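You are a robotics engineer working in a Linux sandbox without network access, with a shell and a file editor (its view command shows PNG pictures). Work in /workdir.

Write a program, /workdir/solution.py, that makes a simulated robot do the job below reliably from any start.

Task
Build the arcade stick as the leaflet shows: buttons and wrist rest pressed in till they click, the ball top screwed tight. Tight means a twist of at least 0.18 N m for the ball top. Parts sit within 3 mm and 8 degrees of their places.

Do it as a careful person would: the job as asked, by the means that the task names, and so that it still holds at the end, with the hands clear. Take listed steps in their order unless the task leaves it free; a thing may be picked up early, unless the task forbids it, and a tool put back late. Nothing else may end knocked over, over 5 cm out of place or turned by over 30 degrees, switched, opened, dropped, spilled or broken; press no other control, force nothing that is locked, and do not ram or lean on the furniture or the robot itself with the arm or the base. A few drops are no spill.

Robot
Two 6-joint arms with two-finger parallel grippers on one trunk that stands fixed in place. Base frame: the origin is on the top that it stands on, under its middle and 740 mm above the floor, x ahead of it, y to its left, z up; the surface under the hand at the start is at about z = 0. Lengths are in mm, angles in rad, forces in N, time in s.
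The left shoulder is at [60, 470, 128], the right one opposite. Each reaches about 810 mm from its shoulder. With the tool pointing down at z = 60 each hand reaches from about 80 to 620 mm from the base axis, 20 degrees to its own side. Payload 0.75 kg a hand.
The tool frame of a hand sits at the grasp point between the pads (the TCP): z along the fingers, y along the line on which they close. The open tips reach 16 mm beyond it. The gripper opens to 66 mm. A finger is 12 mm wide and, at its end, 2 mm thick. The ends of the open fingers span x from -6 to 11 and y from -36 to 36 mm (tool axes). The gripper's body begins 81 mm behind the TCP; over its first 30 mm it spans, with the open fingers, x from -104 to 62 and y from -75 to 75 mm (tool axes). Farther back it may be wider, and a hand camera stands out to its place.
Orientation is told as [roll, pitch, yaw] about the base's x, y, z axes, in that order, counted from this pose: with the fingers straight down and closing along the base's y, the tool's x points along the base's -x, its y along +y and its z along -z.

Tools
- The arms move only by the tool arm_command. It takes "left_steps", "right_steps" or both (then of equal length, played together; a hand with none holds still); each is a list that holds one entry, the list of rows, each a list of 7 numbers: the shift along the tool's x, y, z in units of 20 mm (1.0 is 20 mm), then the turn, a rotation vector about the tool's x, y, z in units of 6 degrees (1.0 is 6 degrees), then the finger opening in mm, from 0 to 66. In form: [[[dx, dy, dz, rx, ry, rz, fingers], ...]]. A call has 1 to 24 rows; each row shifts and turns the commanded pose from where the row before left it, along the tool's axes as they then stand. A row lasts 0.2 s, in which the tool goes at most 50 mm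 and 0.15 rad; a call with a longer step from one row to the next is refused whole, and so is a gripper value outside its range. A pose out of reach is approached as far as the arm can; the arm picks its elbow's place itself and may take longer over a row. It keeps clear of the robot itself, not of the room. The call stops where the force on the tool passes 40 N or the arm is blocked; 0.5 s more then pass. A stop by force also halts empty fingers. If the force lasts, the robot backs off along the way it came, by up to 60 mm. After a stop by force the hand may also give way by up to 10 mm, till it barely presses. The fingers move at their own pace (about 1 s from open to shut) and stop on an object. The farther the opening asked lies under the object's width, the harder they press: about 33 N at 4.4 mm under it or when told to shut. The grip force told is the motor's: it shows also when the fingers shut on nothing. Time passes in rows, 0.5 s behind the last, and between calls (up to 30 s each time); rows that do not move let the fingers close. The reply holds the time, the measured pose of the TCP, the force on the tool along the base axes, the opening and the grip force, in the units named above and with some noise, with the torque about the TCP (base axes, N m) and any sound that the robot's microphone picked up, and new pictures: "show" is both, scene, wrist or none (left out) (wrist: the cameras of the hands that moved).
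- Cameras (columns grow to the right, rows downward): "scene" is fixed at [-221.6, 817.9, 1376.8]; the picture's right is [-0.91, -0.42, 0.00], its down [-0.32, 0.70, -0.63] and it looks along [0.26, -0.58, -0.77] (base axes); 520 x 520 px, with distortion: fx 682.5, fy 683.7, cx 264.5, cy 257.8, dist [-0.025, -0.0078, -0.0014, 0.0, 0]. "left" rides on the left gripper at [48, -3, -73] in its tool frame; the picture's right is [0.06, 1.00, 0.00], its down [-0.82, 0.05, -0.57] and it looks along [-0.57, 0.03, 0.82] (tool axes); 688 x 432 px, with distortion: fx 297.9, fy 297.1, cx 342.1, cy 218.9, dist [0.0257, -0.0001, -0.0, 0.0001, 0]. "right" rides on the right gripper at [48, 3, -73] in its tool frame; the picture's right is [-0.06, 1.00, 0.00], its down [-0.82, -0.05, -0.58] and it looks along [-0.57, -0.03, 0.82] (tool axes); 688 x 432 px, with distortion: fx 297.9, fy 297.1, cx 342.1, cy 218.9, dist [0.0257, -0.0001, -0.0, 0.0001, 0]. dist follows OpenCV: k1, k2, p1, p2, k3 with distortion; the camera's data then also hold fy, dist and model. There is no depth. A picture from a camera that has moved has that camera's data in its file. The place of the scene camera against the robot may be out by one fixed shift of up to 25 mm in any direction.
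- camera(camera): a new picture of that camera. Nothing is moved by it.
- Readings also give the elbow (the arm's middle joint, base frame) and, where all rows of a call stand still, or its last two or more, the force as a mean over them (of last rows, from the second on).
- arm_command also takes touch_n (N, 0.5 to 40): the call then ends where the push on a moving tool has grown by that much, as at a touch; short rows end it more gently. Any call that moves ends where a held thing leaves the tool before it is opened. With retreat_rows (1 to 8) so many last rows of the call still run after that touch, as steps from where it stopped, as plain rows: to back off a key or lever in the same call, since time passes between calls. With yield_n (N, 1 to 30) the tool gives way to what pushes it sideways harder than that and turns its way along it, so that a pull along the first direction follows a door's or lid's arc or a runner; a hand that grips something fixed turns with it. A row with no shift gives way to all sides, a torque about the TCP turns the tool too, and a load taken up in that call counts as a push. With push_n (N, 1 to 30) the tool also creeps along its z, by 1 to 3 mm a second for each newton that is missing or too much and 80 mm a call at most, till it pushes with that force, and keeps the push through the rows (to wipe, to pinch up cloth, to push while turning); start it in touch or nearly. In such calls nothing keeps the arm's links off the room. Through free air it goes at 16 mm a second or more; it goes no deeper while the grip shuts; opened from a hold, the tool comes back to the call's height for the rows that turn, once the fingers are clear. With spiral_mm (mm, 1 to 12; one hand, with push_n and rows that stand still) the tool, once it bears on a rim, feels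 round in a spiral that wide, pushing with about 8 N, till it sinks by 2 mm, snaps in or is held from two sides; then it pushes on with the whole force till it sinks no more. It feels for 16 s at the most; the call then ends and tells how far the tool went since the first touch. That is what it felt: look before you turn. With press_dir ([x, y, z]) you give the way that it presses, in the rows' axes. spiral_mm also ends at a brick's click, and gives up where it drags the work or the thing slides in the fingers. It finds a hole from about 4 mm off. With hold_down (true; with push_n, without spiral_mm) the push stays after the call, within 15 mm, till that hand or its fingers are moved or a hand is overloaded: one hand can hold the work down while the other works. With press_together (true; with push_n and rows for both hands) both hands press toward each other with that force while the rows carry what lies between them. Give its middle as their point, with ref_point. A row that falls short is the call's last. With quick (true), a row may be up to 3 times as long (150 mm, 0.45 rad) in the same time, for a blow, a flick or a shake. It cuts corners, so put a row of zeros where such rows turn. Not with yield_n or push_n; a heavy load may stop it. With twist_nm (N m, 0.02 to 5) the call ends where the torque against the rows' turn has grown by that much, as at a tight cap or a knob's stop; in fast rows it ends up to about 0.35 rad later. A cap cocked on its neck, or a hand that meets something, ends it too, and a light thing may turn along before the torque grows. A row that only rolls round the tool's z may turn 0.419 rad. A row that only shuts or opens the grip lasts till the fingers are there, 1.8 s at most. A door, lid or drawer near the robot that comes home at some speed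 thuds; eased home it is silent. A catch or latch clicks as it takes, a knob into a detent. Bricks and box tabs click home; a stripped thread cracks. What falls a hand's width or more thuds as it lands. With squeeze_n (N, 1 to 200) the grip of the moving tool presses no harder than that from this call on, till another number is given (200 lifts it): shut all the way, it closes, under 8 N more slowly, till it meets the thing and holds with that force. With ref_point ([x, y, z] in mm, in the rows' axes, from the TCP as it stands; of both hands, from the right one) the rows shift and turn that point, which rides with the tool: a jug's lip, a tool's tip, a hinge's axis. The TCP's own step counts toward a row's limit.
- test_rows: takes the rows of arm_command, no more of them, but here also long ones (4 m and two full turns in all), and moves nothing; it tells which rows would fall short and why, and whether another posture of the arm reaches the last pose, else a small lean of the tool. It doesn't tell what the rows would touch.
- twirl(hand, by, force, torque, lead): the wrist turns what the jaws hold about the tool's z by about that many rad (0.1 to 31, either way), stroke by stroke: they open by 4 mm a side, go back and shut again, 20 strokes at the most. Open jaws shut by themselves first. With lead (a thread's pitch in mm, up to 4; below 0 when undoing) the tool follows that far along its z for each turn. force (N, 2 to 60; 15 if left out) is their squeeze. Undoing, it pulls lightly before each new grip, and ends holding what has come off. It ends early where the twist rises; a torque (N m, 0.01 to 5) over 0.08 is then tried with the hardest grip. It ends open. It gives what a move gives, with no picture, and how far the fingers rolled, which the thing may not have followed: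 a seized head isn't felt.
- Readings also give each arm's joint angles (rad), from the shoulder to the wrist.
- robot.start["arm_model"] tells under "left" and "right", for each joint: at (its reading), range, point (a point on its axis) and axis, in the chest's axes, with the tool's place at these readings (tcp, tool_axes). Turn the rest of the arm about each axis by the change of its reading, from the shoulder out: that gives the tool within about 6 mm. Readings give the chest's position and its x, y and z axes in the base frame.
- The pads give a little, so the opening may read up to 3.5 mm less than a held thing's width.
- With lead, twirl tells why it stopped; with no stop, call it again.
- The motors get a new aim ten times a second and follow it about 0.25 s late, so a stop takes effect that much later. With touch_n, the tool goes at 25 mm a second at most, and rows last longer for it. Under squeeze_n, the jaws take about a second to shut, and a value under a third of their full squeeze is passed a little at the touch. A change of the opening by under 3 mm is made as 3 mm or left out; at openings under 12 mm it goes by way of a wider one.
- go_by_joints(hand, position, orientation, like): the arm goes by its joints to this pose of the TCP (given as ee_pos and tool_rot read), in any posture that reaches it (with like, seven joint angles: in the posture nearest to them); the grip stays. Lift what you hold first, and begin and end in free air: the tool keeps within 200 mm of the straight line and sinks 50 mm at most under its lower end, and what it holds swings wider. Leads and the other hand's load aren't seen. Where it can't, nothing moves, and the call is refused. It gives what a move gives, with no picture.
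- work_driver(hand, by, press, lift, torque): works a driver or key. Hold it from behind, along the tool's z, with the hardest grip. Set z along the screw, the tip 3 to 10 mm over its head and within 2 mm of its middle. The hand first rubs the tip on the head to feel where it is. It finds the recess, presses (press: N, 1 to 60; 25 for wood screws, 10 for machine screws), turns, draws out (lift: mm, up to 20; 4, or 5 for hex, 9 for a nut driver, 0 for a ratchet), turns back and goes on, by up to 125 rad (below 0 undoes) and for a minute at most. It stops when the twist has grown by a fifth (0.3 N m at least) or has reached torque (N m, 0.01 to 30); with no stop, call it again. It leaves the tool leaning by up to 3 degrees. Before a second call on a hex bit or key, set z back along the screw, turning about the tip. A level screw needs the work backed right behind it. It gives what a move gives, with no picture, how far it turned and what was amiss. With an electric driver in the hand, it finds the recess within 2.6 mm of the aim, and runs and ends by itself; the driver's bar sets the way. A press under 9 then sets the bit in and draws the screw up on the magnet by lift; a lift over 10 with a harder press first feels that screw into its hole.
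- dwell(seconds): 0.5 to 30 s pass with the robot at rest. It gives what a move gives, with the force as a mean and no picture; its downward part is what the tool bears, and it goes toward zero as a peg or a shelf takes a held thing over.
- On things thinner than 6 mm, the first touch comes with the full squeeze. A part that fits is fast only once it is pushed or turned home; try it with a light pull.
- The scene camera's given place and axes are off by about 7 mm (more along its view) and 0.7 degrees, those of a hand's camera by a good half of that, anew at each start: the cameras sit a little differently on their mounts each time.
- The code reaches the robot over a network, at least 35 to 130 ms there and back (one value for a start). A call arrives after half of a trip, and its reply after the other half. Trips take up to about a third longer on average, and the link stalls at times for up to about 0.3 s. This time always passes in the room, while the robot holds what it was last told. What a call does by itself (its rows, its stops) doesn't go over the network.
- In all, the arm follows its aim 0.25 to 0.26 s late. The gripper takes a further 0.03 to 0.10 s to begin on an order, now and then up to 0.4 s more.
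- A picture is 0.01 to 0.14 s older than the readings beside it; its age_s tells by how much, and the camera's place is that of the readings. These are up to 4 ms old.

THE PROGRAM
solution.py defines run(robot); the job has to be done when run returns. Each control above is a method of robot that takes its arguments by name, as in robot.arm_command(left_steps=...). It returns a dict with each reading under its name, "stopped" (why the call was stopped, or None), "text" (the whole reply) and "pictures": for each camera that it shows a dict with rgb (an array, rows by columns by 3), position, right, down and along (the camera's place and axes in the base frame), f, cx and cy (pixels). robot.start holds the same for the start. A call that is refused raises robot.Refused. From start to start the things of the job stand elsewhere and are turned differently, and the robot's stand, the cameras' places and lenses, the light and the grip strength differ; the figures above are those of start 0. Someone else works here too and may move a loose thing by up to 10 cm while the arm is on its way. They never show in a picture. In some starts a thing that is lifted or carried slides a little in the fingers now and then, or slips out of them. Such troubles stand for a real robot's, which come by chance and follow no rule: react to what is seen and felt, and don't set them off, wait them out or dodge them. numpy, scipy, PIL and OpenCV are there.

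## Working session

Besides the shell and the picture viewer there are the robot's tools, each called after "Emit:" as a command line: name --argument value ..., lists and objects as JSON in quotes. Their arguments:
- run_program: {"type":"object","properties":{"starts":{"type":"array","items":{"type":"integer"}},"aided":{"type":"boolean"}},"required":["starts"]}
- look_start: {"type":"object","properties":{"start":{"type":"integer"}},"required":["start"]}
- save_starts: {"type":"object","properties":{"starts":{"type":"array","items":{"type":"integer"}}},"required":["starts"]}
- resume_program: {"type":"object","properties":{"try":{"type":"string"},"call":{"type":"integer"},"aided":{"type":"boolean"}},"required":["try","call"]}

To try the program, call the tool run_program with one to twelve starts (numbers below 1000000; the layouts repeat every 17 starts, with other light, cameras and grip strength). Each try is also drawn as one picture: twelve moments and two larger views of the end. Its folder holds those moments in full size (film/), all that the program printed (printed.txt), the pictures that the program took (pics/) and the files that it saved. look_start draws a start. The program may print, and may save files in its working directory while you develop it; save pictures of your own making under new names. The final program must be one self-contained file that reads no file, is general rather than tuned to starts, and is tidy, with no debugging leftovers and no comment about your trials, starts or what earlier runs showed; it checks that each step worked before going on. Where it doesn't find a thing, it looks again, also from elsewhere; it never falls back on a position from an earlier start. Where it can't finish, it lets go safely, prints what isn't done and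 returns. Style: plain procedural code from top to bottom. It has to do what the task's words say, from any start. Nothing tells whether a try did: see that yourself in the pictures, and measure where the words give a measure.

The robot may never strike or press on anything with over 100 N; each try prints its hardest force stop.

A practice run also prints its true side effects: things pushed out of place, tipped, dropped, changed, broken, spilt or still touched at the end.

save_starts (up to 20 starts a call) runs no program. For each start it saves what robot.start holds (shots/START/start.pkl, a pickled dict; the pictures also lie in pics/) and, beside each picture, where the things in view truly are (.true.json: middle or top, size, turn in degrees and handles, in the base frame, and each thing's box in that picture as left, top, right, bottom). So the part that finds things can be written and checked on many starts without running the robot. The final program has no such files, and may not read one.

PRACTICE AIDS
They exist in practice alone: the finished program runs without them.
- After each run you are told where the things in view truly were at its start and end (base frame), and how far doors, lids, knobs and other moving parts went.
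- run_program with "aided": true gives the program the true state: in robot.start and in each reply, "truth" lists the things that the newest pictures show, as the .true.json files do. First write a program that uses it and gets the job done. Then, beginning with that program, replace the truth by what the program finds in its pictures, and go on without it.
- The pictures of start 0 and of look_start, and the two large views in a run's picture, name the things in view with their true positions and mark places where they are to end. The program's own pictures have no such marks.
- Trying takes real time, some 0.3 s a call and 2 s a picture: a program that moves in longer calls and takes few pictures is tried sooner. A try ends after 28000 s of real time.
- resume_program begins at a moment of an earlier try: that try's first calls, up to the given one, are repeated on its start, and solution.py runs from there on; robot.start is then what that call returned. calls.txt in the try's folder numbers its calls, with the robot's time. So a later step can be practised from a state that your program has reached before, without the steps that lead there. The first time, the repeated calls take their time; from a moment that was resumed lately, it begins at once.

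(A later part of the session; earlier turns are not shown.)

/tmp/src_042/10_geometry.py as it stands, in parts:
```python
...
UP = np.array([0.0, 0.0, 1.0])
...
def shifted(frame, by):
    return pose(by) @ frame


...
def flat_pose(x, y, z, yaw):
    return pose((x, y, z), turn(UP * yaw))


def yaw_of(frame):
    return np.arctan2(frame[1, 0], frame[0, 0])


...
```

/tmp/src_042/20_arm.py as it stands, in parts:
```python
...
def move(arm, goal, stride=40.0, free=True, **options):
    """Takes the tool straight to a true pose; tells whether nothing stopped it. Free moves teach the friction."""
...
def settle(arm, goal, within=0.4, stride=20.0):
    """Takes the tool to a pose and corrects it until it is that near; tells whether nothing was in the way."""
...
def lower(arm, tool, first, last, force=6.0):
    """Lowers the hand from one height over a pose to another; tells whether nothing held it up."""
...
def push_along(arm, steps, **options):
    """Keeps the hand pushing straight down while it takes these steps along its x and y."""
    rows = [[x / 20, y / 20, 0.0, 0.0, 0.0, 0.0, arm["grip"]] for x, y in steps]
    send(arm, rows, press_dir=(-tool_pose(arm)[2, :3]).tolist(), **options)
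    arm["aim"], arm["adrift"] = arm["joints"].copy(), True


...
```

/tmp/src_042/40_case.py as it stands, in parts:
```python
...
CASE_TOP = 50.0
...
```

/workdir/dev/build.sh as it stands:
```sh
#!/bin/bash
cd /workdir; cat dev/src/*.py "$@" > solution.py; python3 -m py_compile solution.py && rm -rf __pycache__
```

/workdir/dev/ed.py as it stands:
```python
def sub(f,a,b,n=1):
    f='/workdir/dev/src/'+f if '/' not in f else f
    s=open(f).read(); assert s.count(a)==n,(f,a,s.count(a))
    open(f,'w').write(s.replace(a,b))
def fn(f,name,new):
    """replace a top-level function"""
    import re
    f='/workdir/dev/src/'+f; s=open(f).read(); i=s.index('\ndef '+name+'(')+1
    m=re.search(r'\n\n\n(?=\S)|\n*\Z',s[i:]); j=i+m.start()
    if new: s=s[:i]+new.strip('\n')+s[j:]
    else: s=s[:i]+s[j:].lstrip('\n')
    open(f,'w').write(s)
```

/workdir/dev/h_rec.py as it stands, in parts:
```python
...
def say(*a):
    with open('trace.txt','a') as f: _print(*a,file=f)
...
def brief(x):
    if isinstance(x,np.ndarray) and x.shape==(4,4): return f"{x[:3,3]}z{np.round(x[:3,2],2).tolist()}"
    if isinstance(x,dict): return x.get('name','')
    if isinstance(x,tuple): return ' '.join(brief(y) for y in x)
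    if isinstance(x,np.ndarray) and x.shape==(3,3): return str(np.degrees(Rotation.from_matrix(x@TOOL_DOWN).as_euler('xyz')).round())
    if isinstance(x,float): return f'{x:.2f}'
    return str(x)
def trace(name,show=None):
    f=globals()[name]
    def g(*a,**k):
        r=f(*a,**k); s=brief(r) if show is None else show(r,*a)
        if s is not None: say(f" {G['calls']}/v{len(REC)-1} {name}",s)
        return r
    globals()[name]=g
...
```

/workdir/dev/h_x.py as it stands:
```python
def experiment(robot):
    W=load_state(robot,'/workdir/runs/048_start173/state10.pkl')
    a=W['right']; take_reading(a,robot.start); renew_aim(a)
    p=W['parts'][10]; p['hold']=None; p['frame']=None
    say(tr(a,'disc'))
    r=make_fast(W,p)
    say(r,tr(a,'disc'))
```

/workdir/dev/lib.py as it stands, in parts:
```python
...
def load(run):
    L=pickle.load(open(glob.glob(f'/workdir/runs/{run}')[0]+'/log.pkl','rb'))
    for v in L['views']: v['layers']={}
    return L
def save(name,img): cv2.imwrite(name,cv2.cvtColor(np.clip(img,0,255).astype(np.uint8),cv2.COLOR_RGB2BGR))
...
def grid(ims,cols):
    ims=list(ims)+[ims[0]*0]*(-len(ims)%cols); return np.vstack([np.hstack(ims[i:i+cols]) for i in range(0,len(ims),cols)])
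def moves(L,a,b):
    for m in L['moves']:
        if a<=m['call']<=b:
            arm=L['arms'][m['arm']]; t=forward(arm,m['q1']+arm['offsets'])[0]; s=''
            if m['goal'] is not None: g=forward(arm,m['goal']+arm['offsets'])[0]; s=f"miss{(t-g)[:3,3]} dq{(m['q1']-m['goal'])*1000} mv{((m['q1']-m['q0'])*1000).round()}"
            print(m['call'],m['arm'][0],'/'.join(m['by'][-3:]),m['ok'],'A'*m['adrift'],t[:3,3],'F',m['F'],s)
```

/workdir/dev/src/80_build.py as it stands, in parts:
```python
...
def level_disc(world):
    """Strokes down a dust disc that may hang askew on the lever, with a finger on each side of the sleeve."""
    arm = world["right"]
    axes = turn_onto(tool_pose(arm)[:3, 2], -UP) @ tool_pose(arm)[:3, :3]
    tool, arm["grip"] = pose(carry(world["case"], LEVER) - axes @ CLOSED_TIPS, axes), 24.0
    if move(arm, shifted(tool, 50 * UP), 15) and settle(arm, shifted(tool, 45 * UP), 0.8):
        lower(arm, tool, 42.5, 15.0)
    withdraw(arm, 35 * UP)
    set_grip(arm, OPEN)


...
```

Emit:
resume_program --try "048_start173" --call 833 --aided true

```text
start 173: the program ran to its end; ended at 1324 s after 74 calls; force stops 0; side effects: none; picture: runs/049_start173/film.png
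truly, at the start (base frame, mm): arcade stick case middle [310.0, -150.0, 44.0], turned -90.0 degrees; dust disc middle [312.0, -372.0, 28.0], turned -110.0 degrees; arcade button middle [448.0, 20.0, 12.0], turned -73.0 degrees; arcade button middle [154.0, -133.0, 12.0], turned -10.0 degrees; arcade button middle [160.0, -19.0, 12.0], turned -60.0 degrees; arcade button middle [346.0, 40.0, 12.0], turned -177.0 degrees; arcade button middle [295.0, 115.0, 12.0], turned 42.0 degrees; arcade button middle [377.0, 109.0, 12.0], turned 118.0 degrees; menu button middle [439.0, -54.0, 12.0], turned 1.0 degrees; menu button middle [146.0, 138.0, 12.0], turned -163.0 degrees; wrist rest middle [459.0, -252.0, 8.0], turned -95.0 degrees; ball top middle [433.0, -196.0, 17.0], turned -111.0 degrees; peg holder middle [312.0, -372.0, 17.0], turned -110.0 degrees; solid state drive middle [325.0, 232.0, 54.0], turned -90.0 degrees; solid state drive middle [325.0, 275.0, 54.0], turned -90.0 degrees; processor middle [240.0, 255.0, 28.0], turned -90.0 degrees
truly, at the end (base frame, mm): arcade stick case middle [310.0, -150.0, 44.0], turned -90.0 degrees; lever sleeve middle [318.0, -72.0, 63.0], turned 11.0 degrees; dust disc middle [317.0, -70.0, 74.0], turned -77.0 degrees; arcade button middle [302.0, -199.0, 46.0], turned 18.0 degrees; arcade button middle [340.0, -204.0, 46.0], turned 57.0 degrees; arcade button middle [340.0, -241.0, 46.0], turned 36.0 degrees; arcade button middle [288.0, -164.0, 46.0], turned -19.0 degrees; arcade button middle [326.0, -170.0, 46.0], turned 44.0 degrees; arcade button middle [302.0, -236.0, 46.0], turned 107.0 degrees; menu button middle [377.0, -105.0, 46.0], turned 137.0 degrees; menu button middle [377.0, -142.0, 46.0], turned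 -120.0 degrees; wrist rest middle [244.0, -150.0, 54.0], turned -90.0 degrees; ball top middle [431.0, -196.0, 16.0], turned -112.0 degrees; memory bar middle [285.0, 405.0, 31.0], turned -90.0 degrees; memory bar middle [285.0, 365.0, 31.0], turned -90.0 degrees; thumb nut middle [277.0, 318.0, 29.0], turned -90.0 degrees
```

```bash
cd /workdir; cat runs/049_start173/trace.txt | cut -c1-200; python3 - <<'P'
exec(open('/workdir/dev/lib.py').read())
L=load('049_start173')
moves(L,817,900)
save('/workdir/pics/a.png',grid([v['picture']['rgb'][60:380,180:520] for v in L['views']],3))
P
```

```text
[([317.0, -70.0, 74.0], 46, -81.0)]
 821/v1 see_case [0.3 0.5 0.3] [0.3 0.5 0.2]
 821/v1 is_seated False
 837/v1 lower True [-0.2  0.5 15.6 -0.2 -0.1 -0.2] F[1.5 1.2 2.2]
 841/v2 see_case [0.2 0.2 0.3] [0.3 0.6 0.2]
 841/v2 is_seated False
 855/v2 lower True [ 0.7  0.9 15.5  0.  -0.5 -0. ] F[ 1.1 -0.3  1.8]
 859/v3 see_case [0.1 0.4 0.4] [0.2 0.5 0.2]
 859/v3 is_seated False
 869/v3 lower False [-0.   0.9 28.9  0.2 -0.1  0. ] F[-1.1 -1.  10.6]
 873/v4 see_case [0.2 0.4 0.4] [0.3 0.4 0.2]
 873/v4 is_seated False
 888/v4 lower True [ 0.4  1.1 16.2  0.2 -0.  -0.1] F[0.8 0.7 1.1]
 890/v4 make_fast False
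False [([317.0, -70.0, 74.0], 46, -77.0)]
end 891 1324.2 36
820 r g/make_fast/set_grip True  [318.3 -66.9 112.1] F [-0.1 -0.2 -0.6] 
822 r make_fast/level_disc/move True  [319.4 -69.1 116.3] F [ 4.1  4.8 -0.1] miss[0.3 0.5 0.5] dq[ 0.6 -1.1  0.2 -1.2 -3.1  3.2] mv[-3. -9. -0. -2.  7. -0.]
823 r level_disc/settle/move True  [318.2 -70.5 110.6] F [ 0.6 -0.3  2.2] miss[-0.9 -1.  -0.2] dq[ 0.7 -4.3  7.8 -0.4 -3.5  1.2] mv[  0.   0.  19.   1. -15.  -2.]
824 r level_disc/settle/move True  [318.4 -70.7 108.6] F [-3.  -3.9 -1. ] miss[-0.7 -1.1 -2.2] dq[ 0.6  2.2  3.8 -1.4  1.2  2.5] mv[-0.  7. -4. -1.  5.  1.]
825 r level_disc/settle/move True  [319.1 -69.3 110.5] F [-2.9 -2.5 -0.7] miss[-0.   0.2 -0.3] dq[-0.4  3.3 -4.3  1.8  4.4 -7.8] mv[ -1.   1.  -8.   3.   3. -10.]
826 r g/lower/move True  [318.8 -71.  106.8] F [1.2 2.6 0.9] miss[-0.3 -1.4 -1.5] dq[-2.   0.7  4.   2.5  1.5 -5.3] mv[ -2.  -1.  14.   1. -10.   2.]
827 r g/lower/move True  [319.9 -71.1 105.6] F [-0.7 -1.8  0.9] miss[ 0.8 -1.5 -0.2] dq[-0.4  1.2 -1.2 -6.5  5.8  6.8] mv[ 2.  2.  0. -9. -3. 12.]
828 r g/lower/move True  [319.  -70.1 102.3] F [0.4 0.  1.6] miss[-0.1 -0.5 -1. ] dq[ 0.5 -1.4  5.8 -2.2 -5.   0.7] mv[  1.  -1.  12.   4. -18.  -6.]
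829 r g/lower/move True  [319.2 -69.8 101.6] F [ 0.3 -0.4  1. ] miss[ 0.1 -0.2  0.8] dq[ 0.5 -1.6  0.  -2.2  1.   0.6] mv[ 0.  2. -1.  0. -1. -0.]
830 r g/lower/move True  [320.5 -70.   98.1] F [0.8 0.2 2.2] miss[ 1.4 -0.5 -0.2] dq[-3.8  0.7 -0.6  2.  -1.2 -2.3] mv[-4.  5.  4.  4. -9. -3.]
831 r g/lower/move True  [319.9 -70.3  94.1] F [-0.7 -1.9  2.5] miss[ 0.8 -0.7 -1.7] dq[-2.5  3.1  0.7  0.7 -0.9  0.8] mv[ 1.  5.  6. -1. -7.  3.]
832 r g/lower/move True  [320.  -70.1  93.7] F [1.5 0.5 3.9] miss[ 0.9 -0.5  0.4] dq[-1.6  0.6 -2.2 -1.5  2.8  2. ] mv[ 1. -0.  2. -2. -4.  1.]
833 r g/lower/move True  [319.9 -70.   92.2] F [ 0.7 -0.8  3.2] miss[ 0.8 -0.4  1.4] dq[-0.7 -1.6 -2.2 -2.8  3.1  2.7] mv[ 1.  0.  5. -1. -7.  1.]
834 r g/lower/move True  [319.4 -69.9  89.2] F [ 1.3 -0.5  6. ] miss[ 0.3 -0.3  0.9] dq[ 0.2 -2.4  0.8 -2.7 -0.2  2.9] mv[  1.   2.   8.   0. -10.   0.]
835 r g/lower/move True  [318.6 -69.3  83.9] F [0.3 1.2 2.5] miss[-0.5  0.3 -1.9] dq[ 0.1  1.2  4.6  2.8 -6.8 -4.6] mv[ -0.   6.   8.   5. -14.  -7.]
836 r g/lower/move True  [318.5 -69.4  81.4] F [-0.2 -0.7  1.1] miss[-0.6  0.2 -1.9] dq[ 0.6  4.9 -1.6  1.6  1.8 -3.7] mv[ 0.  6. -2. -1.  2.  1.]
837 r g/lower/move True  [318.9 -69.1  81.4] F [1.5 1.2 2.2] miss[-0.2  0.5  0.6] dq[ 2.4  1.9 -5.2 -3.7  5.5  7.3] mv[ 2. -0.  1. -5. -3. 11.]
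838 r level_disc/withdraw/move True  [319.6 -69.8 117.6] F [ 0.8  0.5 -1.4] miss[ 0.7 -0.6  1.2] dq[-0.4 -0.5 -3.4 -3.6  5.3  2.7] mv[ -0. -30. -74.  -4. 106.   2.]
839 r make_fast/level_disc/set_grip True  [319.5 -69.4 118.7] F [ 0.1  0.4 -2. ] 
840 r g/travel/move True  [317.3 -71.5 117.3] F [3.1 4.2 0.7] miss[0.5 0.4 1.3] dq[-0.3  2.1 -7.6 -0.6  6.7 -1.9] mv[  0. -10.  20.   3. -11.  -9.]
842 r make_fast/level_disc/move True  [318.9 -68.7 115.9] F [-2.9 -3.9 -1.3] miss[-0.2  0.9  0.1] dq[ 1.6  3.  -5.3 -0.6  3.5  1.9] mv[  0.  12. -16.  -0.   3.   1.]
843 r level_disc/settle/move True  [319.1 -69.4 111.3] F [-0.2  0.6  1.8] miss[-0.   0.2  0.5] dq[ 0.4  0.8 -3.2 -0.4  3.5  1.6] mv[ -1.   1.  13.   0. -15.  -0.]
844 r g/lower/move True  [318.6 -69.9 108. ] F [0.6 0.1 1.8] miss[-0.4 -0.4 -0.3] dq[ 0.5 -0.9  2.3 -0.2 -0.3  0.9] mv[  0.   0.  11.   0. -11.  -1.]
845 r g/lower/move True  [319.  -69.4 104.1] F [-1.  -1.1  0.3] miss[-0.1  0.1 -1.7] dq[ 0.8  6.8 -5.3 -1.3  5.9  1.4] mv[ 0. 10. -2. -1. -1.  0.]
846 r g/lower/move True  [318.  -70.6 102. ] F [ 2.3  4.  -1.3] miss[-1.1 -1.  -1.3] dq[-0.3 -0.4  5.1  2.6  0.5 -4.4] mv[ -1.  -5.  16.   4. -13.  -6.]
847 r g/lower/move True  [318.4 -70.6 102.1] F [1.6 2.6 0.4] miss[-0.7 -1.   1.3] dq[-0.  -3.2  0.6  0.4  5.6  1.2] mv[ 0. -1.  1. -2. -2.  6.]
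848 r g/lower/move True  [318.4 -70.7  95.6] F [-1.3 -1.8  0.5] miss[-0.7 -1.1 -2.7] dq[ 0.4  1.6  6.8 -1.1 -3.2  2.7] mv[  0.   7.  11.  -1. -16.   2.]
849 r g/lower/move True  [318.9 -69.1  95.3] F [-0.3  0.   0.4] miss[-0.2  0.4 -0.5] dq[ 0.5 -0.3  2.   1.  -4.   2.9] mv[ 0.  0.  0.  2. -8.  0.]
850 r g/lower/move True  [319.2 -68.9  93.8] F [-0.6 -0.1  0.8] miss[0.1 0.6 0.5] dq[-0.3  0.4 -2.5  2.   0.4 -6.4] mv[-1.  3.  0.  1. -3. -9.]
851 r g/lower/move True  [320.  -70.4  90.7] F [-0.2  0.   1.1] miss[ 0.9 -0.8 -0.1] dq[-0.6 -0.2  0.6 -4.6  0.4  1.4] mv[-0.  2.  8. -7. -7.  8.]
852 r g/lower/move True  [318.5 -70.2  88.7] F [0.4 1.1 1.4] miss[-0.6 -0.6  0.4] dq[-0.5 -1.2  0.6  2.1  3.5  0.6] mv[ 0.  1.  5.  7. -4. -1.]
853 r g/lower/move True  [319.  -69.6  83.8] F [1.2 0.9 2.1] miss[-0.1  0.  -2. ] dq[-0.8  3.8  0.5  2.3 -1.5 -0.7] mv[ -0.   8.   5.   0. -12.  -1.]
854 r g/lower/move True  [319.  -69.7  83.6] F [0.3 0.7 0.4] miss[-0.1 -0.1  0.3] dq[-0.9  1.3 -3.2  2.3  4.8 -0.8] mv[-0. -0.  1.  0. -1. -0.]
855 r g/lower/move True  [319.8 -68.7  81.3] F [ 1.1 -0.3  1.8] miss[0.7 0.9 0.5] dq[ 2.7 -0.1 -1.5 -7.  -3.6  5.2] mv[  4.   1.   6.  -9. -15.   6.]
856 r level_disc/withdraw/move True  [319.9 -68.9 116.7] F [ 0.4  2.3 -2. ] miss[ 0.1 -0.3  0.4] dq[-0.5 -2.9  3.3 -0.2 -3.3 -2.5] mv[ -0. -33. -68.  -0.  98.  -3.]
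857 r make_fast/level_disc/set_grip True  [320.3 -68.8 118. ] F [ 0.8  1.3 -1.7] 
858 r g/travel/move True  [315.9 -73.2 116.5] F [3.9 5.3 0.8] miss[-0.8 -1.3  0.5] dq[-0.5 -3.3  3.4  1.3  3.4  0.7] mv[  -2.  -10.   21.   10.    4. -786.]
860 r make_fast/level_disc/move True  [317.6 -69.8 114.8] F [-2.4 -4.8 -1.4] miss[ 0.9 -1.2 -1. ] dq[-3.4  1.   1.7  1.3  0.6 -1.5] mv[  1.  14. -17.   0.   3.   3.]
861 r level_disc/settle/move True  [316.2 -68.7 109.6] F [-0.1 -1.3  0.6] miss[-0.6 -0.1 -1.2] dq[ 2.7 -1.3  6.1 -4.1 -5.9  2.4] mv[  6.   1.  16.  -5. -21.   4.]
862 r g/lower/move True  [316.2 -67.8 107.7] F [-3.2 -4.  -0.5] miss[-0.5  0.8 -0.6] dq[ 3.   3.3 -3.3 -2.8  2.1  4.5] mv[ 0.  7. -4.  1.  1.  2.]
863 r g/lower/move True  [316.8 -67.9 106.9] F [0.4 1.7 1.8] miss[0.  0.7 1.1] dq[ 1.5  0.8 -4.9 -1.8  3.4  2.3] mv[-2. -1.  4.  1. -6. -2.]
864 r g/lower/move True  [316.8 -68.9 103.5] F [0.3 0.9 1.8] miss[-0.  -0.2  0.2] dq[-1.8 -0.3 -0.2  3.7  1.4 -3. ] mv[-3.  1. 10.  5. -9. -5.]
865 r g/lower/move True  [316.9 -68.6 100.1] F [-0.4 -1.3  1.5] miss[ 0.2  0.  -0.7] dq[-1.5  4.6 -5.1  3.   5.6 -0.8] mv[ 0.  7.  0. -1. -3.  2.]
866 r g/lower/move True  [316.5 -67.5  97.2] F [0.6 1.1 1.2] miss[-0.3  1.1 -1.1] dq[ 3.7  1.7  0.9 -4.7 -5.5 -1.8] mv[  5.  -1.  11.  -8. -18.  -1.]
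867 r g/lower/move True  [315.5 -68.6  95.6] F [ 0.2 -0.2  0.8] miss[-1.3  0.1 -0.2] dq[ 2.1 -0.7  1.7  0.6  1.  -1.9] mv[-2. -0.  6.  5. -1. -0.]
868 r g/lower/move True  [316.4 -68.2  94.8] F [-0.8 -1.3  5.4] miss[-0.4  0.4  1.5] dq[ 1.1 -1.6 -2.4  0.2  3.2 -1.1] mv[-1.  1.  1. -0. -5.  1.]
869 r g/lower/move True  [316.7 -67.7  94.7] F [-1.1 -1.  10.6] miss[-0.   0.9  3.9] dq[ 0.6 -3.8 -7.1  1.3  6.9 -0.1] mv[-0.  0.  0.  1. -3.  1.]
870 r level_disc/withdraw/move True  [317.8 -69.  130.2] F [-0.1  0.5 -3.1] miss[ 1.  -1.3  0.6] dq[-3.8  1.5 -4.2  1.3  7.8 -2.3] mv[ -4. -24. -82.   1. 111.  -2.]
871 r make_fast/level_disc/set_grip True  [318.1 -68.4 133.9] F [ 1.   1.2 -1.3] 
872 r g/travel/move True  [316.9 -71.5 117.2] F [0.7 0.6 1.5] miss[0.1 0.4 1.2] dq[ 1.1  0.4 -4.7 -2.2  4.1  2.5] mv[  -0.    7.   45.   -2.  -41. 1569.]
874 r make_fast/level_disc/move True  [320.9 -72.2 115.7] F [-3.2 -2.7 -0.5] miss[ 0.8 -0.3 -0.1] dq[-2.2 -0.9  1.7  1.  -3.  -1.4] mv[-9.  5. -3.  3. -4. -9.]
875 r level_disc/settle/move True  [321.  -71.9 111.7] F [0.6 0.1 1.6] miss[ 0.9 -0.   0.9] dq[-2.1 -0.5 -2.4  1.1  0.7 -2.2] mv[  0.   4.   7.   0. -11.  -1.]
876 r level_disc/settle/move True  [319.9 -72.2 110.9] F [1.4 0.7 0.6] miss[-0.1 -0.2  0.1] dq[-0.2  0.4 -1.1  0.3  2.8 -0.1] mv[ 2.  1.  1. -1.  2.  2.]
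877 r g/lower/move True  [320.  -71.6 107.9] F [-0.8 -0.7  0.5] miss[-0.1  0.3 -0.4] dq[ 0.3 -1.2  3.4  0.6 -5.3  1.4] mv[  0.   0.  10.   0. -15.   2.]
878 r g/lower/move True  [319.9 -71.9 106.8] F [-0.2 -0.8  1.2] miss[-0.2  0.1  1. ] dq[ 0.  -1.2 -1.6  1.   2.6  1. ] mv[-0.  2.  0.  0.  1. -0.]
879 r g/lower/move True  [319.9 -71.8 102.6] F [-0.2  0.5  1.1] miss[-0.1  0.2 -0.7] dq[ 0.1  2.1 -1.1  0.7  1.   0.4] mv[ 0.  5.  6. -0. -9. -1.]
880 r g/lower/move True  [320.  -71.4 101.6] F [1.5 1.2 2.1] miss[-0.1  0.6  0.8] dq[-0.2 -0.5 -2.   2.5  0.8 -0.6] mv[-0. -0.  4.  2. -8. -1.]
881 r g/lower/move True  [320.7 -72.8  99.2] F [ 0.2 -0.3  1.7] miss[ 0.7 -0.9  0.9] dq[ 0.5 -2.1  0.1 -6.7  2.1  1.4] mv[ 1.  1.  7. -9. -6.  2.]
882 r g/lower/move True  [322.1 -73.4  95.6] F [-0.2 -2.3  4.6] miss[ 2.  -1.5 -0.2] dq[-3.5  2.5 -3.4 -4.5  5.1  0.5] mv[-4.  7.  1.  2. -4. -1.]
883 r g/lower/move True  [320.8 -72.7  92.6] F [1.  0.  4.4] miss[ 0.7 -0.7 -0.7] dq[-1.7 -0.   2.5 -1.2 -2.5  1.8] mv[  2.  -0.  11.   3. -15.   1.]
884 r g/lower/move True  [319.7 -72.2  89.2] F [0.5 0.2 1.7] miss[-0.4 -0.3 -1.6] dq[ -1.3  -4.1  12.1   4.1 -14.2  -3.1] mv[  0.  -2.  14.   5. -19.  -5.]
885 r g/lower/move True  [317.8 -72.   86.7] F [-2.  -3.5 -0.7] miss[-2.2 -0.1 -1.6] dq[ 3.3  1.   3.9  1.3  0.8 -1.9] mv[ 5.  7. -4. -3.  8.  1.]
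886 r g/lower/move True  [320.  -71.   84.7] F [-0.8 -1.1  1. ] miss[-0.1  0.9 -1.1] dq[ 0.6  4.8 -4.2  1.7  1.2  1. ] mv[-3.  6. -3.  0. -7.  3.]
887 r g/lower/move True  [320.2 -71.3  82.5] F [0.6 2.  1.5] miss[ 0.2  0.7 -0.8] dq[ 0.4  3.4 -2.7  0.2 -0.1  1.6] mv[-0.  1.  6. -1. -8.  1.]
888 r g/lower/move True  [320.5 -70.9  82. ] F [0.8 0.7 1.1] miss[0.4 1.1 1.2] dq[-0.3  0.4 -5.   1.9  1.4  0.3] mv[-1. -0.  2.  2. -5. -1.]
889 r level_disc/withdraw/move True  [320.2 -70.6 117.2] F [ 0.4  1.1 -3. ] miss[-0.3  0.2  0.2] dq[ 0.8  0.9 -2.1 -0.1  2.4  3.1] mv[  1. -29. -73.  -0. 104.   3.]
890 r make_fast/level_disc/set_grip True  [320.6 -69.9 118. ] F [ 0.7  1.1 -2. ] 
```

View /workdir/pics/a.png

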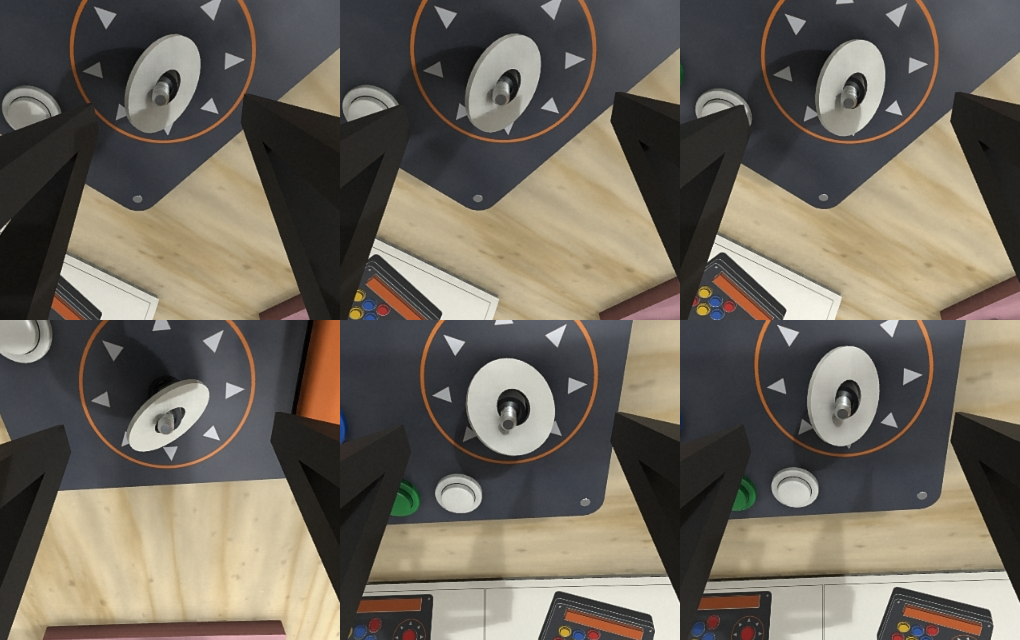

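```bash
cd /workdir; cat > /tmp/e.py <<'P'
exec(open('/workdir/dev/ed.py').read())
sub('80_build.py','''axes), 24.0
    if move(arm, shifted(tool, 50 * UP), 15) and settle(arm, shifted(tool, 45 * UP), 0.8):
        lower(arm, tool, 42.5, 15.0)
''','''axes), 17.0
    if move(arm, shifted(tool, 50 * UP), 15) and settle(arm, shifted(tool, 45 * UP), 0.8) and not lower(arm, tool, 42.5, 20.0):
        push_along(arm, [(0, 0)] * 2, push_n=3, spiral_mm=3)
''')
P
python3 /tmp/e.py; dev/build.sh dev/h_rec.py dev/h_x.py
```

```text
(no output)
```

Emit:
resume_program --try "048_start173" --call 833 --aided true

```text
start 173: the program ran to its end; ended at 1304 s after 38 calls; force stops 0; side effects: none; picture: runs/050_start173/film.png
truly, at the start (base frame, mm): arcade stick case middle [310.0, -150.0, 44.0], turned -90.0 degrees; dust disc middle [312.0, -372.0, 28.0], turned -110.0 degrees; arcade button middle [448.0, 20.0, 12.0], turned -73.0 degrees; arcade button middle [154.0, -133.0, 12.0], turned -10.0 degrees; arcade button middle [160.0, -19.0, 12.0], turned -60.0 degrees; arcade button middle [346.0, 40.0, 12.0], turned -177.0 degrees; arcade button middle [295.0, 115.0, 12.0], turned 42.0 degrees; arcade button middle [377.0, 109.0, 12.0], turned 118.0 degrees; menu button middle [439.0, -54.0, 12.0], turned 1.0 degrees; menu button middle [146.0, 138.0, 12.0], turned -163.0 degrees; wrist rest middle [459.0, -252.0, 8.0], turned -95.0 degrees; ball top middle [433.0, -196.0, 17.0], turned -111.0 degrees; peg holder middle [312.0, -372.0, 17.0], turned -110.0 degrees; solid state drive middle [325.0, 232.0, 54.0], turned -90.0 degrees; solid state drive middle [325.0, 275.0, 54.0], turned -90.0 degrees; processor middle [240.0, 255.0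, 28.0], turned -90.0 degrees
truly, at the end (base frame, mm): arcade stick case middle [310.0, -150.0, 44.0], turned -90.0 degrees; lever sleeve middle [318.0, -72.0, 63.0], turned 30.0 degrees; dust disc middle [318.0, -72.0, 51.0], turned -82.0 degrees; arcade button middle [302.0, -199.0, 46.0], turned 18.0 degrees; arcade button middle [340.0, -204.0, 46.0], turned 57.0 degrees; arcade button middle [340.0, -241.0, 46.0], turned 36.0 degrees; arcade button middle [288.0, -164.0, 46.0], turned -19.0 degrees; arcade button middle [326.0, -170.0, 46.0], turned 44.0 degrees; arcade button middle [302.0, -236.0, 46.0], turned 107.0 degrees; menu button middle [377.0, -105.0, 46.0], turned 137.0 degrees; wrist rest middle [244.0, -150.0, 54.0], turned -90.0 degrees; memory bar middle [285.0, 405.0, 31.0], turned -90.0 degrees; memory bar middle [285.0, 365.0, 31.0], turned -90.0 degrees; thumb nut middle [277.0, 318.0, 29.0], turned -90.0 degrees; solid state drive middle [325.0, 275.0, 54.0], turned -90.0 degrees; thumb nut middle [324.0, 318.0, 29.0], turned -90.0 degrees
```

```bash
cd /workdir; cat runs/050_start173/trace.txt | cut -c1-300
```

```text
[([317.0, -70.0, 74.0], 46, -81.0)]
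 821/v1 see_case [0.2 0.2 0.2] [0.3 0.5 0.2]
 821/v1 is_seated False
 833/v1 lower False [ 3.7 -1.6 27.4 -0.1  0.  -0.6] F[ 3.6 -4.8  5.6]
 839/v2 see_case [-0.   0.2  0.4] [0.2 0.5 0.2]
 839/v2 is_seated False
 848/v2 lower False [-0.   0.  29.  -0.   0.   0.1] F[-1.6 -2.8  5. ]
   ! 849 arm_command stopped in row 2 (right hand): it sank and bears again, or is held from two sides; the commanded pose is now the measured one
 854/v3 see_case [0.3 0.4 0.1] [0.2 0.5 0.2]
 854/v3 is_seated True
 854/v3 make_fast True
True [([318.0, -72.0, 51.0], 0, -82.0)]
end 855 1303.2 38
```

```bash
cd /workdir; cat > dev/h_case.py <<'P'

# ---- dev: pretend that the case was moved
RNG2=np.random.default_rng(int(time.time()*1000)%100000+os.getpid())
_install3=install
def install(W,p):
    if not p.get('faked') and RNG2.random()<0.45:
        p['faked']=True
        d=RNG2.choice([8,15,30,60,95]); a=RNG2.uniform(0,6.28); c=W['case']
        W['case']=flat_pose(c[0,3]+d*np.cos(a),c[1,3]+d*np.sin(a),CASE_TOP,yaw_of(c)+RNG2.uniform(-1,1)*d/300)
        say('FAKE',d,brief(c),np.degrees(yaw_of(c)).round(1),'->',brief(W['case']),np.degrees(yaw_of(W['case'])).round(1))
    return _install3(W,p)
trace('look_all_over',lambda r,W,*_:f"{r} {brief(W['case'])} {np.degrees(yaw_of(W['case'])):.1f}")
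P
dev/build.sh dev/h_rec.py dev/h_case.py
```

```text
(no output)
```

Emit:
run_program --starts '[184,187,192]' --aided true

```text
start 184: the program ran to its end; ended at 1235 s after 802 calls; force stops 0; side effects: none; picture: runs/051_start184/film.png
truly, at the start (base frame, mm): arcade stick case middle [308.0, -219.0, 44.0], turned -92.0 degrees; lever sleeve middle [222.0, -422.0, 13.0], turned -138.0 degrees; dust disc middle [329.0, -412.0, 28.0], turned -93.0 degrees; arcade button middle [273.0, 18.0, 12.0], turned 128.0 degrees; arcade button middle [552.0, 24.0, 12.0], turned -162.0 degrees; arcade button middle [238.0, 80.0, 12.0], turned -148.0 degrees; arcade button middle [119.0, -210.0, 12.0], turned -128.0 degrees; arcade button middle [357.0, -32.0, 12.0], turned 20.0 degrees; arcade button middle [442.0, -95.0, 12.0], turned 147.0 degrees; menu button middle [84.0, -156.0, 12.0], turned 83.0 degrees; menu button middle [310.0, 96.0, 12.0], turned -102.0 degrees; wrist rest middle [467.0, -244.0, 8.0], turned 104.0 degrees; ball top middle [242.0, -489.0, 16.0], turned 15.0 degrees; open computer frame middle [320.0, 545.0, 17.0], turned -90.0 degrees; memory bar middle [285.0, 355.0, 31.0], turned -90.0 degrees; twin-fan graphics card middle [446.0, 268.0, 62.0], turned -90.0 degrees
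truly, at the end (base frame, mm): arcade stick case middle [305.0, -221.0, 44.0], turned -91.0 degrees; lever sleeve middle [314.0, -143.0, 63.0], turned -88.0 degrees; dust disc middle [314.0, -144.0, 51.0], turned -93.0 degrees; arcade button middle [297.0, -270.0, 46.0], turned 142.0 degrees; arcade button middle [296.0, -307.0, 46.0], turned 171.0 degrees; arcade button middle [334.0, -312.0, 46.0], turned -135.0 degrees; arcade button middle [283.0, -235.0, 46.0], turned -172.0 degrees; arcade button middle [321.0, -241.0, 46.0], turned 22.0 degrees; arcade button middle [335.0, -275.0, 46.0], turned -150.0 degrees; menu button middle [373.0, -176.0, 46.0], turned -144.0 degrees; menu button middle [372.0, -213.0, 46.0], turned -150.0 degrees; wrist rest middle [239.0, -220.0, 54.0], turned -91.0 degrees; ball top middle [314.0, -143.0, 93.0], turned 45.0 degrees; memory bar middle [285.0, 355.0, 31.0], turned -90.0 degrees; peg holder middle [327.0, -413.0, 17.0], turned -93.0 degrees; memory bar middle [285.0, 315.0, 31.0], turned -90.0 degrees
The arcade stick is built.

start 187: the program ran to its end; ended at 1225 s after 783 calls; force stops 0; side effects: none; picture: runs/051_start187/film.png
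truly, at the start (base frame, mm): arcade stick case middle [154.0, -208.0, 44.0], turned -175.0 degrees; lever sleeve middle [217.0, -345.0, 13.0], turned -124.0 degrees; dust disc middle [227.0, -411.0, 28.0], turned -95.0 degrees; arcade button middle [237.0, 27.0, 12.0], turned -152.0 degrees; arcade button middle [96.0, 42.0, 12.0], turned 152.0 degrees; arcade button middle [99.0, -18.0, 12.0], turned 147.0 degrees; arcade button middle [232.0, -61.0, 12.0], turned 74.0 degrees; arcade button middle [471.0, 121.0, 12.0], turned 149.0 degrees; arcade button middle [419.0, 34.0, 12.0], turned 85.0 degrees; menu button middle [164.0, 101.0, 12.0], turned 168.0 degrees; menu button middle [321.0, 58.0, 12.0], turned 38.0 degrees; wrist rest middle [369.0, -233.0, 8.0], turned -88.0 degrees; ball top middle [341.0, -110.0, 16.0], turned 38.0 degrees; solid state drive middle [275.0, 182.0, 54.0], turned -90.0 degrees; solid state drive middle [275.0, 225.0, 54.0], turned -90.0 degrees; processor middle [190.0, 205.0, 28.0], turned -90.0 degrees
truly, at the end (base frame, mm): arcade stick case middle [153.0, -214.0, 44.0], turned -178.0 degrees; lever sleeve middle [231.0, -219.0, 63.0], turned -129.0 degrees; dust disc middle [231.0, -219.0, 51.0], turned 34.0 degrees; arcade button middle [104.0, -208.0, 46.0], turned 85.0 degrees; arcade button middle [101.0, -246.0, 46.0], turned 135.0 degrees; arcade button middle [64.0, -247.0, 46.0], turned -125.0 degrees; arcade button middle [139.0, -193.0, 46.0], turned 59.0 degrees; arcade button middle [134.0, -231.0, 46.0], turned -6.0 degrees; arcade button middle [67.0, -209.0, 46.0], turned 76.0 degrees; menu button middle [201.0, -279.0, 46.0], turned 150.0 degrees; menu button middle [164.0, -281.0, 46.0], turned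 18.0 degrees; wrist rest middle [151.0, -148.0, 54.0], turned -178.0 degrees; ball top middle [232.0, -219.0, 93.0], turned 117.0 degrees; memory bar middle [235.0, 315.0, 31.0], turned -90.0 degrees; peg holder middle [226.0, -412.0, 17.0], turned -95.0 degrees; twin-fan graphics card middle [396.0, 268.0, 62.0], turned -90.0 degrees
The arcade stick is built.

start 192: the program ran to its end; ended at 1564 s after 975 calls; force stops 0; side effects: none; picture: runs/051_start192/film.png
truly, at the start (base frame, mm): arcade stick case middle [208.0, -194.0, 44.0], turned -170.0 degrees; lever sleeve middle [450.0, -146.0, 13.0], turned 126.0 degrees; dust disc middle [291.0, -387.0, 28.0], turned -93.0 degrees; arcade button middle [206.0, 116.0, 12.0], turned -7.0 degrees; arcade button middle [353.0, 62.0, 12.0], turned -24.0 degrees; arcade button middle [395.0, -206.0, 12.0], turned 156.0 degrees; arcade button middle [464.0, 90.0, 12.0], turned -9.0 degrees; arcade button middle [427.0, 173.0, 12.0], turned 15.0 degrees; arcade button middle [242.0, 21.0, 12.0], turned -110.0 degrees; menu button middle [306.0, 131.0, 12.0], turned -117.0 degrees; menu button middle [348.0, -49.0, 12.0], turned -121.0 degrees; wrist rest middle [487.0, -127.0, 8.0], turned -91.0 degrees; ball top middle [337.0, -478.0, 17.0], turned -13.0 degrees; solid state drive middle [325.0, 232.0, 54.0], turned -90.0 degrees; peg holder middle [292.0, -387.0, 17.0], turned -93.0 degrees; solid state drive middle [325.0, 275.0, 54.0], turned -90.0 degrees
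truly, at the end (base frame, mm): arcade stick case middle [207.0, -197.0, 44.0], turned -171.0 degrees; lever sleeve middle [286.0, -192.0, 63.0], turned -122.0 degrees; dust disc middle [285.0, -193.0, 51.0], turned -54.0 degrees; arcade button middle [157.0, -197.0, 46.0], turned -111.0 degrees; arcade button middle [121.0, -202.0, 46.0], turned -11.0 degrees; arcade button middle [122.0, -241.0, 46.0], turned -171.0 degrees; arcade button middle [190.0, -177.0, 46.0], turned 9.0 degrees; arcade button middle [190.0, -216.0, 46.0], turned -20.0 degrees; arcade button middle [159.0, -235.0, 46.0], turned -128.0 degrees; menu button middle [262.0, -256.0, 46.0], turned -136.0 degrees; menu button middle [226.0, -262.0, 46.0], turned -138.0 degrees; wrist rest middle [196.0, -131.0, 54.0], turned -171.0 degrees; ball top middle [285.0, -192.0, 93.0], turned -109.0 degrees; memory bar middle [285.0, 405.0, 31.0], turned -90.0 degrees; memory bar middle [285.0, 365.0, 31.0], turned -90.0 degrees; thumb nut middle [277.0, 318.0, 29.0], turned -90.0 degrees
The ball top slipped out of the fingers.
The arcade stick is built.
```

```bash
cd /workdir; for r in runs/051_*; do echo "### $r"; grep "FAKE\|look_all_over\|find_case\|PRINT\|FAILED\|^==\|see_case None\|  !" $r/trace.txt | grep -v "heard: snap" | cut -c1-170; done; grep -n "== 11" -A60 runs/051_start192/trace.txt | cut -c1-170 | grep -v twist
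```

```text
### runs/051_start184
== 0 white menu button call 39 t61 [  81.9 -153.5   11.8]z[0.0, 0.0, 1.0]
== 1 green menu button call 83 t138 [310.7  94.   11.9]z[0.0, 0.0, 1.0]
FAKE 95 [ 304.5 -220.6   50. ]z[0.0, 0.0, 1.0] -92.8 -> [ 371.3 -288.2   50. ]z[0.0, 0.0, 1.0] -91.0
 96/v25 see_case None
 99/v26 see_case None
 131/v37 look_all_over True [ 304.  -221.2   50. ]z[0.0, 0.0, 1.0] -92.9
 131/v37 find_case_again None
== 2 blue arcade button call 169 t271 [356.8 -35.1  11.8]z[0.0, 0.0, 1.0]
== 3 yellow arcade button call 208 t323 [440.7 -99.6  12.3]z[0.0, 0.0, 1.0]
== 4 red arcade button call 244 t370 [238.3  78.8  12.1]z[0.0, 0.0, 1.0]
FAKE 60 [ 304.  -221.2   50. ]z[0.0, 0.0, 1.0] -92.9 -> [ 262.4 -264.4   50. ]z[0.0, 0.0, 1.0] -84.3
 261/v48 see_case None
 264/v49 see_case None
 296/v60 look_all_over True [ 304.1 -221.2   50. ]z[0.0, 0.0, 1.0] -92.9
 296/v60 find_case_again None
== 5 red arcade button call 335 t507 [ 115.8 -209.    11. ]z[0.0, 0.0, 1.0]
== 6 blue arcade button call 371 t554 [273.6  15.8  10.9]z[0.0, 0.0, 1.0]
FAKE 8 [ 304.1 -221.2   50. ]z[0.0, 0.0, 1.0] -92.9 -> [ 300.3 -228.3   50. ]z[0.0, 0.0, 1.0] -91.4
 386/v68 see_case None
 389/v69 see_case None
 420/v80 look_all_over True [ 304.1 -221.1   50. ]z[0.0, 0.0, 1.0] -92.8
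 420/v80 find_case_again None
== 7 yellow arcade button call 451 t671 [553.4  17.6  11.7]z[0.0, 0.0, 1.0]
== 8 wrist rest call 505 t755 [ 463.3 -248.9    8. ]z[0.0, 0.0, 1.0]
== 9 sleeve call 548 t819 [ 215.7 -423.8   12.9]z[0.0, 0.0, 1.0]
== 10 dust disc call 585 t868 [ 322.2 -415.2   29.7]z[0.0, 0.0, 1.0]
== 11 ball top call 624 t918 [ 234.1 -491.8   16.5]z[0.0, 0.0, 1.0]
FAKE 15 [ 304.1 -221.1   50. ]z[0.0, 0.0, 1.0] -92.8 -> [ 309.8 -234.9   50. ]z[0.0, 0.0, 1.0] -94.5
 647/v103 see_case None
 649/v104 see_case None
 679/v115 look_all_over True [ 303.2 -221.9   50. ]z[0.0, 0.0, 1.0] -92.8
 679/v115 find_case_again None
   ! 786 arm_command stopped in row 14 (right hand): the torque grew by the amount asked; the commanded pose is now the measured one
PRINT The arcade stick is built.
### runs/051_start187
== 0 white menu button call 39 t62 [162.8 103.4  11.7]z[0.0, 0.0, 1.0]
== 1 green menu button call 70 t119 [319.2  62.7  11.8]z[0.0, 0.0, 1.0]
FAKE 60 [ 154.  -206.1   50. ]z[0.0, 0.0, 1.0] -174.3 -> [ 177.3 -150.8   50. ]z[0.0, 0.0, 1.0] -167.4
 81/v21 see_case None
 84/v22 see_case None
 114/v33 look_all_over True [ 154.2 -205.9   50. ]z[0.0, 0.0, 1.0] -174.3
 114/v33 find_case_again None
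== 2 blue arcade button call 158 t250 [468.5 126.8  12.5]z[0.0, 0.0, 1.0]
== 3 yellow arcade button call 213 t334 [95.3 44.6 11.4]z[0.0, 0.0, 1.0]
== 4 red arcade button call 243 t377 [ 98.3 -15.6  11.4]z[0.0, 0.0, 1.0]
FAKE 15 [ 154.2 -205.9   50. ]z[0.0, 0.0, 1.0] -174.3 -> [ 152.8 -220.8   50. ]z[0.0, 0.0, 1.0] -174.7
 255/v50 see_case None
 258/v51 see_case None
 290/v62 look_all_over True [ 154.  -206.1   50. ]z[0.0, 0.0, 1.0] -174.3
 290/v62 find_case_again None
== 5 red arcade button call 323 t503 [230.5 -57.9  11.7]z[0.0, 0.0, 1.0]
== 6 blue arcade button call 353 t545 [235.8  31.2  12.3]z[0.0, 0.0, 1.0]
== 7 yellow arcade button call 385 t591 [416.9  38.8  11. ]z[0.0, 0.0, 1.0]
== 8 wrist rest call 421 t640 [ 368.9 -229.     8. ]z[0.0, 0.0, 1.0]
== 9 sleeve call 468 t707 [ 218.2 -341.9   13.2]z[0.0, 0.0, 1.0]
FAKE 15 [ 154.  -206.1   50. ]z[0.0, 0.0, 1.0] -174.3 -> [ 140.1 -200.4   50. ]z[0.0, 0.0, 1.0] -173.8
 479/v79 see_case None
 481/v80 see_case None
 511/v91 look_all_over True [ 153.9 -204.8   50. ]z[0.0, 0.0, 1.0] -174.6
 511/v91 find_case_again None
== 10 dust disc call 545 t817 [ 229.1 -408.9   28. ]z[0.0, 0.0, 1.0]
== 11 ball top call 582 t864 [ 340.4 -105.9   15.8]z[0.0, 0.0, 1.0]
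FAKE 60 [ 153.9 -204.8   50. ]z[0.0, 0.0, 1.0] -174.6 -> [ 133.9 -261.4   50. ]z[0.0, 0.0, 1.0] -166.2
 603/v103 see_case None
 605/v104 see_case None
 635/v115 look_all_over False [ 133.9 -261.4   50. ]z[0.0, 0.0, 1.0] -166.2
 657/v125 look_all_over True [ 154.6 -204.8   50. ]z[0.0, 0.0, 1.0] -174.3
 657/v125 find_case_again None
   ! 764 arm_command stopped in row 7 (right hand): the torque grew by the amount asked; the commanded pose is now the measured one
PRINT The arcade stick is built.
### runs/051_start192
== 0 white menu button call 39 t60 [303.8 137.5  12.3]z[0.0, 0.0, 1.0]
== 1 green menu button call 75 t120 [344.3 -42.7  12. ]z[0.0, 0.0, 1.0]
FAKE 60 [ 206.3 -190.5   50. ]z[0.0, 0.0, 1.0] -168.8 -> [ 173.7 -240.9   50. ]z[0.0, 0.0, 1.0] -162.3
 135/v27 see_case None
 180/v39 look_all_over True [ 206.9 -190.6   50. ]z[0.0, 0.0, 1.0] -168.7
== 2 blue arcade button call 212 t332 [423.9 181.   12.1]z[0.0, 0.0, 1.0]
FAKE 30 [ 206.9 -190.6   50. ]z[0.0, 0.0, 1.0] -168.7 -> [ 203.2 -160.8   50. ]z[0.0, 0.0, 1.0] -163.0
 243/v46 see_case None
 245/v47 see_case None
 276/v58 look_all_over True [ 206.8 -189.9   50. ]z[0.0, 0.0, 1.0] -168.6
 276/v58 find_case_again None
== 3 yellow arcade button call 314 t483 [239.8  27.3   9.9]z[0.0, 0.0, 1.0]
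== 4 red arcade button call 349 t530 [ 393.4 -199.6   12.3]z[0.0, 0.0, 1.0]
== 5 red arcade button call 386 t578 [461.4  98.8  11.3]z[0.0, 0.0, 1.0]
FAKE 8 [ 206.8 -189.9   50. ]z[0.0, 0.0, 1.0] -168.6 -> [ 200.6 -195.    50. ]z[0.0, 0.0, 1.0] -168.1
 417/v71 see_case None
== 6 blue arcade button call 441 t662 [203.4 120.9  11.3]z[0.0, 0.0, 1.0]
 454/v75 see_case None
== 7 yellow arcade button call 477 t709 [350.7  69.4  11. ]z[0.0, 0.0, 1.0]
FAKE 30 [ 200.6 -195.    50. ]z[0.0, 0.0, 1.0] -168.1 -> [ 174.4 -209.6   50. ]z[0.0, 0.0, 1.0] -166.6
 489/v79 see_case None
 492/v80 see_case None
 523/v91 look_all_over True [ 206.5 -190.3   50. ]z[0.0, 0.0, 1.0] -168.8
 523/v91 find_case_again None
== 8 wrist rest call 558 t832 [ 484.6 -118.3    8. ]z[0.0, 0.0, 1.0]
== 9 sleeve call 607 t900 [ 450.2 -137.9   12.7]z[0.0, 0.0, 1.0]
== 10 dust disc call 648 t957 [ 293.  -382.1   29.1]z[0.0, 0.0, 1.0]
== 11 ball top call 682 t1002 [ 340.1 -473.3   16.9]z[0.0, 0.0, 1.0]
FAKE 60 [ 206.5 -190.3   50. ]z[0.0, 0.0, 1.0] -168.8 -> [ 233.7 -136.8   50. ]z[0.0, 0.0, 1.0] -174.1
   ! 732 arm_command heard: thud
   ! 732 arm_command stopped in row 24 (right hand): the held thing left the tool; the commanded pose is now the measured one
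PRINT The ball top slipped out of the fingers.
 780/v125 look_all_over True [ 205.9 -190.6   50. ]z[0.0, 0.0, 1.0] -168.8
   ! 956 arm_command stopped in row 11 (right hand): the torque grew by the amount asked; the commanded pose is now the measured one
PRINT The arcade stick is built.
228:== 11 ball top call 682 t1002 [ 340.1 -473.3   16.9]z[0.0, 0.0, 1.0]
229- 682/v103 plan_grasp right [0. 0. 0.] 54.27
230- 684/v104 find_hole 1.461499 [-0.3  0.5  0.8]
231- 684/v104 look_closely [ 341.1 -472.3   16.5]z[0.32, -0.47, -0.82]
232- 684/v104 pick False w65.9 None
233- 684/v104 plan_grasp right [  0.   0. 125.] 54.26
234- 686/v105 find_hole 1.1445603 [-0.3  0.5  0.8]
235- 686/v105 look_closely [ 339.7 -472.    17.6]z[0.32, -0.47, -0.82]
236- 692/v105 pick True w32.6 [-0.7  0.   5.3]z[0.57, 0.0, 0.82]
237- 693/v106 measure_hold [0.3 0.  4.6]z[0.57, 0.0, 0.82]
238- 693/v106 plan_grasp right [  0.   9. -60.] 54.25
239- 693/v106 plan_grasp right [  0. -43. -30.] 54.25
240- 693/v106 plan_setting [ 476.9 -433.7   20.7]z[-0.59, 0.34, -0.73]
241- 697/v106 lower True [-0.2  0.2  1.3  0.2  0.4  0.2] F[-2.4  0.6  5.2]
242- 700/v106 plan_grasp right [  0. -43. -30.] 54.25
243- 704/v107 find_hole 0.00 None
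244- 704/v107 look_closely [ 479.  -431.7   18.4]z[-0.87, 0.49, 0.06]
245- 709/v107 pick True w32.6 [1.2 0.  5.8]z[0.7, -0.01, -0.72]
246- 710/v108 measure_hold [ 2.  -0.1  4.7]z[0.7, -0.01, -0.72]
247- 710/v108 plan_setting [ 471.6 -428.    18.5]z[0.34, -0.59, -0.73]
248- 714/v108 lower True [ 1.5 -0.5  1.7 -0.1 -0.2  0.1] F[-0.9  0.7  2.5]
249- 717/v108 plan_grasp right [0. 0. 0.] 54.29
250- 719/v109 find_hole 0.00 None
251- 719/v109 look_closely [ 474.9 -432.1   16.2]z[0.01, -0.01, 1.0]
252- 724/v109 pick True w32.9 [-0.8  0.   6.7]z[-0.01, -0.01, -1.0]
253-FAKE 60 [ 206.5 -190.3   50. ]z[0.0, 0.0, 1.0] -168.8 -> [ 233.7 -136.8   50. ]z[0.0, 0.0, 1.0] -174.1
254- 727/v110 measure_hold [0.2 0.1 4.9]z[-0.01, -0.01, -1.0]
255- 727/v110 find_hole 0.00 None
256- 729/v111 find_hole 1.5023632 [ 0.4  0.7 -0.6]
257- 731/v112 find_hole 1.5322297 [ 0.4  0.7 -0.6]
258-   ! 732 arm_command heard: thud
259-   ! 732 arm_command stopped in row 24 (right hand): the held thing left the tool; the commanded pose is now the measured one
260-PRINT The ball top slipped out of the fingers.
261- 734/v112 inspect_ball False None
262- 734/v112 install False
263- 740/v114 follow_case False
264- 740/v114 search [506.2 -23.6  15.8]z[0.0, 0.0, 1.0]
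265- 740/v114 plan_grasp right [  0. -26.   0.] 54.27
266- 743/v115 find_hole 0.00 None
267- 743/v115 look_closely [502.7 -20.4  16.7]z[0.0, 0.0, 1.0]
268- 751/v115 pick True w31.8 [0.7 0.  7.3]z[-0.43, 0.0, -0.9]
269- 752/v116 measure_hold [0.3 0.1 7.2]z[-0.43, 0.0, -0.9]
270- 752/v116 plan_setting [ 447.2 -144.1   22.9]z[0.43, 0.0, -0.9]
271- 757/v116 lower True [-0.8  1.8  1.5  0.3 -0.2  0.3] F[-0.3  0.2  0.3]
272- 780/v125 follow_case True
273- 780/v125 look_all_over True [ 205.9 -190.6   50. ]z[0.0, 0.0, 1.0] -168.8
274- 780/v125 plan_grasp right [ 0.  0. 45.] 54.22
275- 782/v126 find_hole 0.00 None
276- 782/v126 look_closely [ 442.3 -142.1   16.6]z[0.0, 0.0, 1.0]
277- 789/v126 pick True w32.6 [-0.4  0.   6.2]z[0.01, 0.0, -1.0]
278- 792/v127 measure_hold [0.  0.3 4.8]z[0.01, 0.0, -1.0]
279- 792/v127 find_hole 0.00 None
280- 794/v128 find_hole 0.39799547 [-0.4  0.7  0.6]
281- 796/v129 find_hole 0.00 None
282- 799/v130 find_hole 0.00 None
283- 800/v130 inspect_ball True [0.  0.3 4.8]z[0.69, -0.72, -0.01]
284- 800/v130 install False
285- 801/v131 measure_hold [-0.2  0.2  4.9]z[0.69, -0.72, -0.01]
286- 801/v131 plan_grasp right [ -0. -17.  56.] 54.27
287- 801/v131 plan_grasp right [ -0. -17.  56.] 54.27
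288- 801/v131 plan_grasp right [ 0. -9. 56.] 54.27
```

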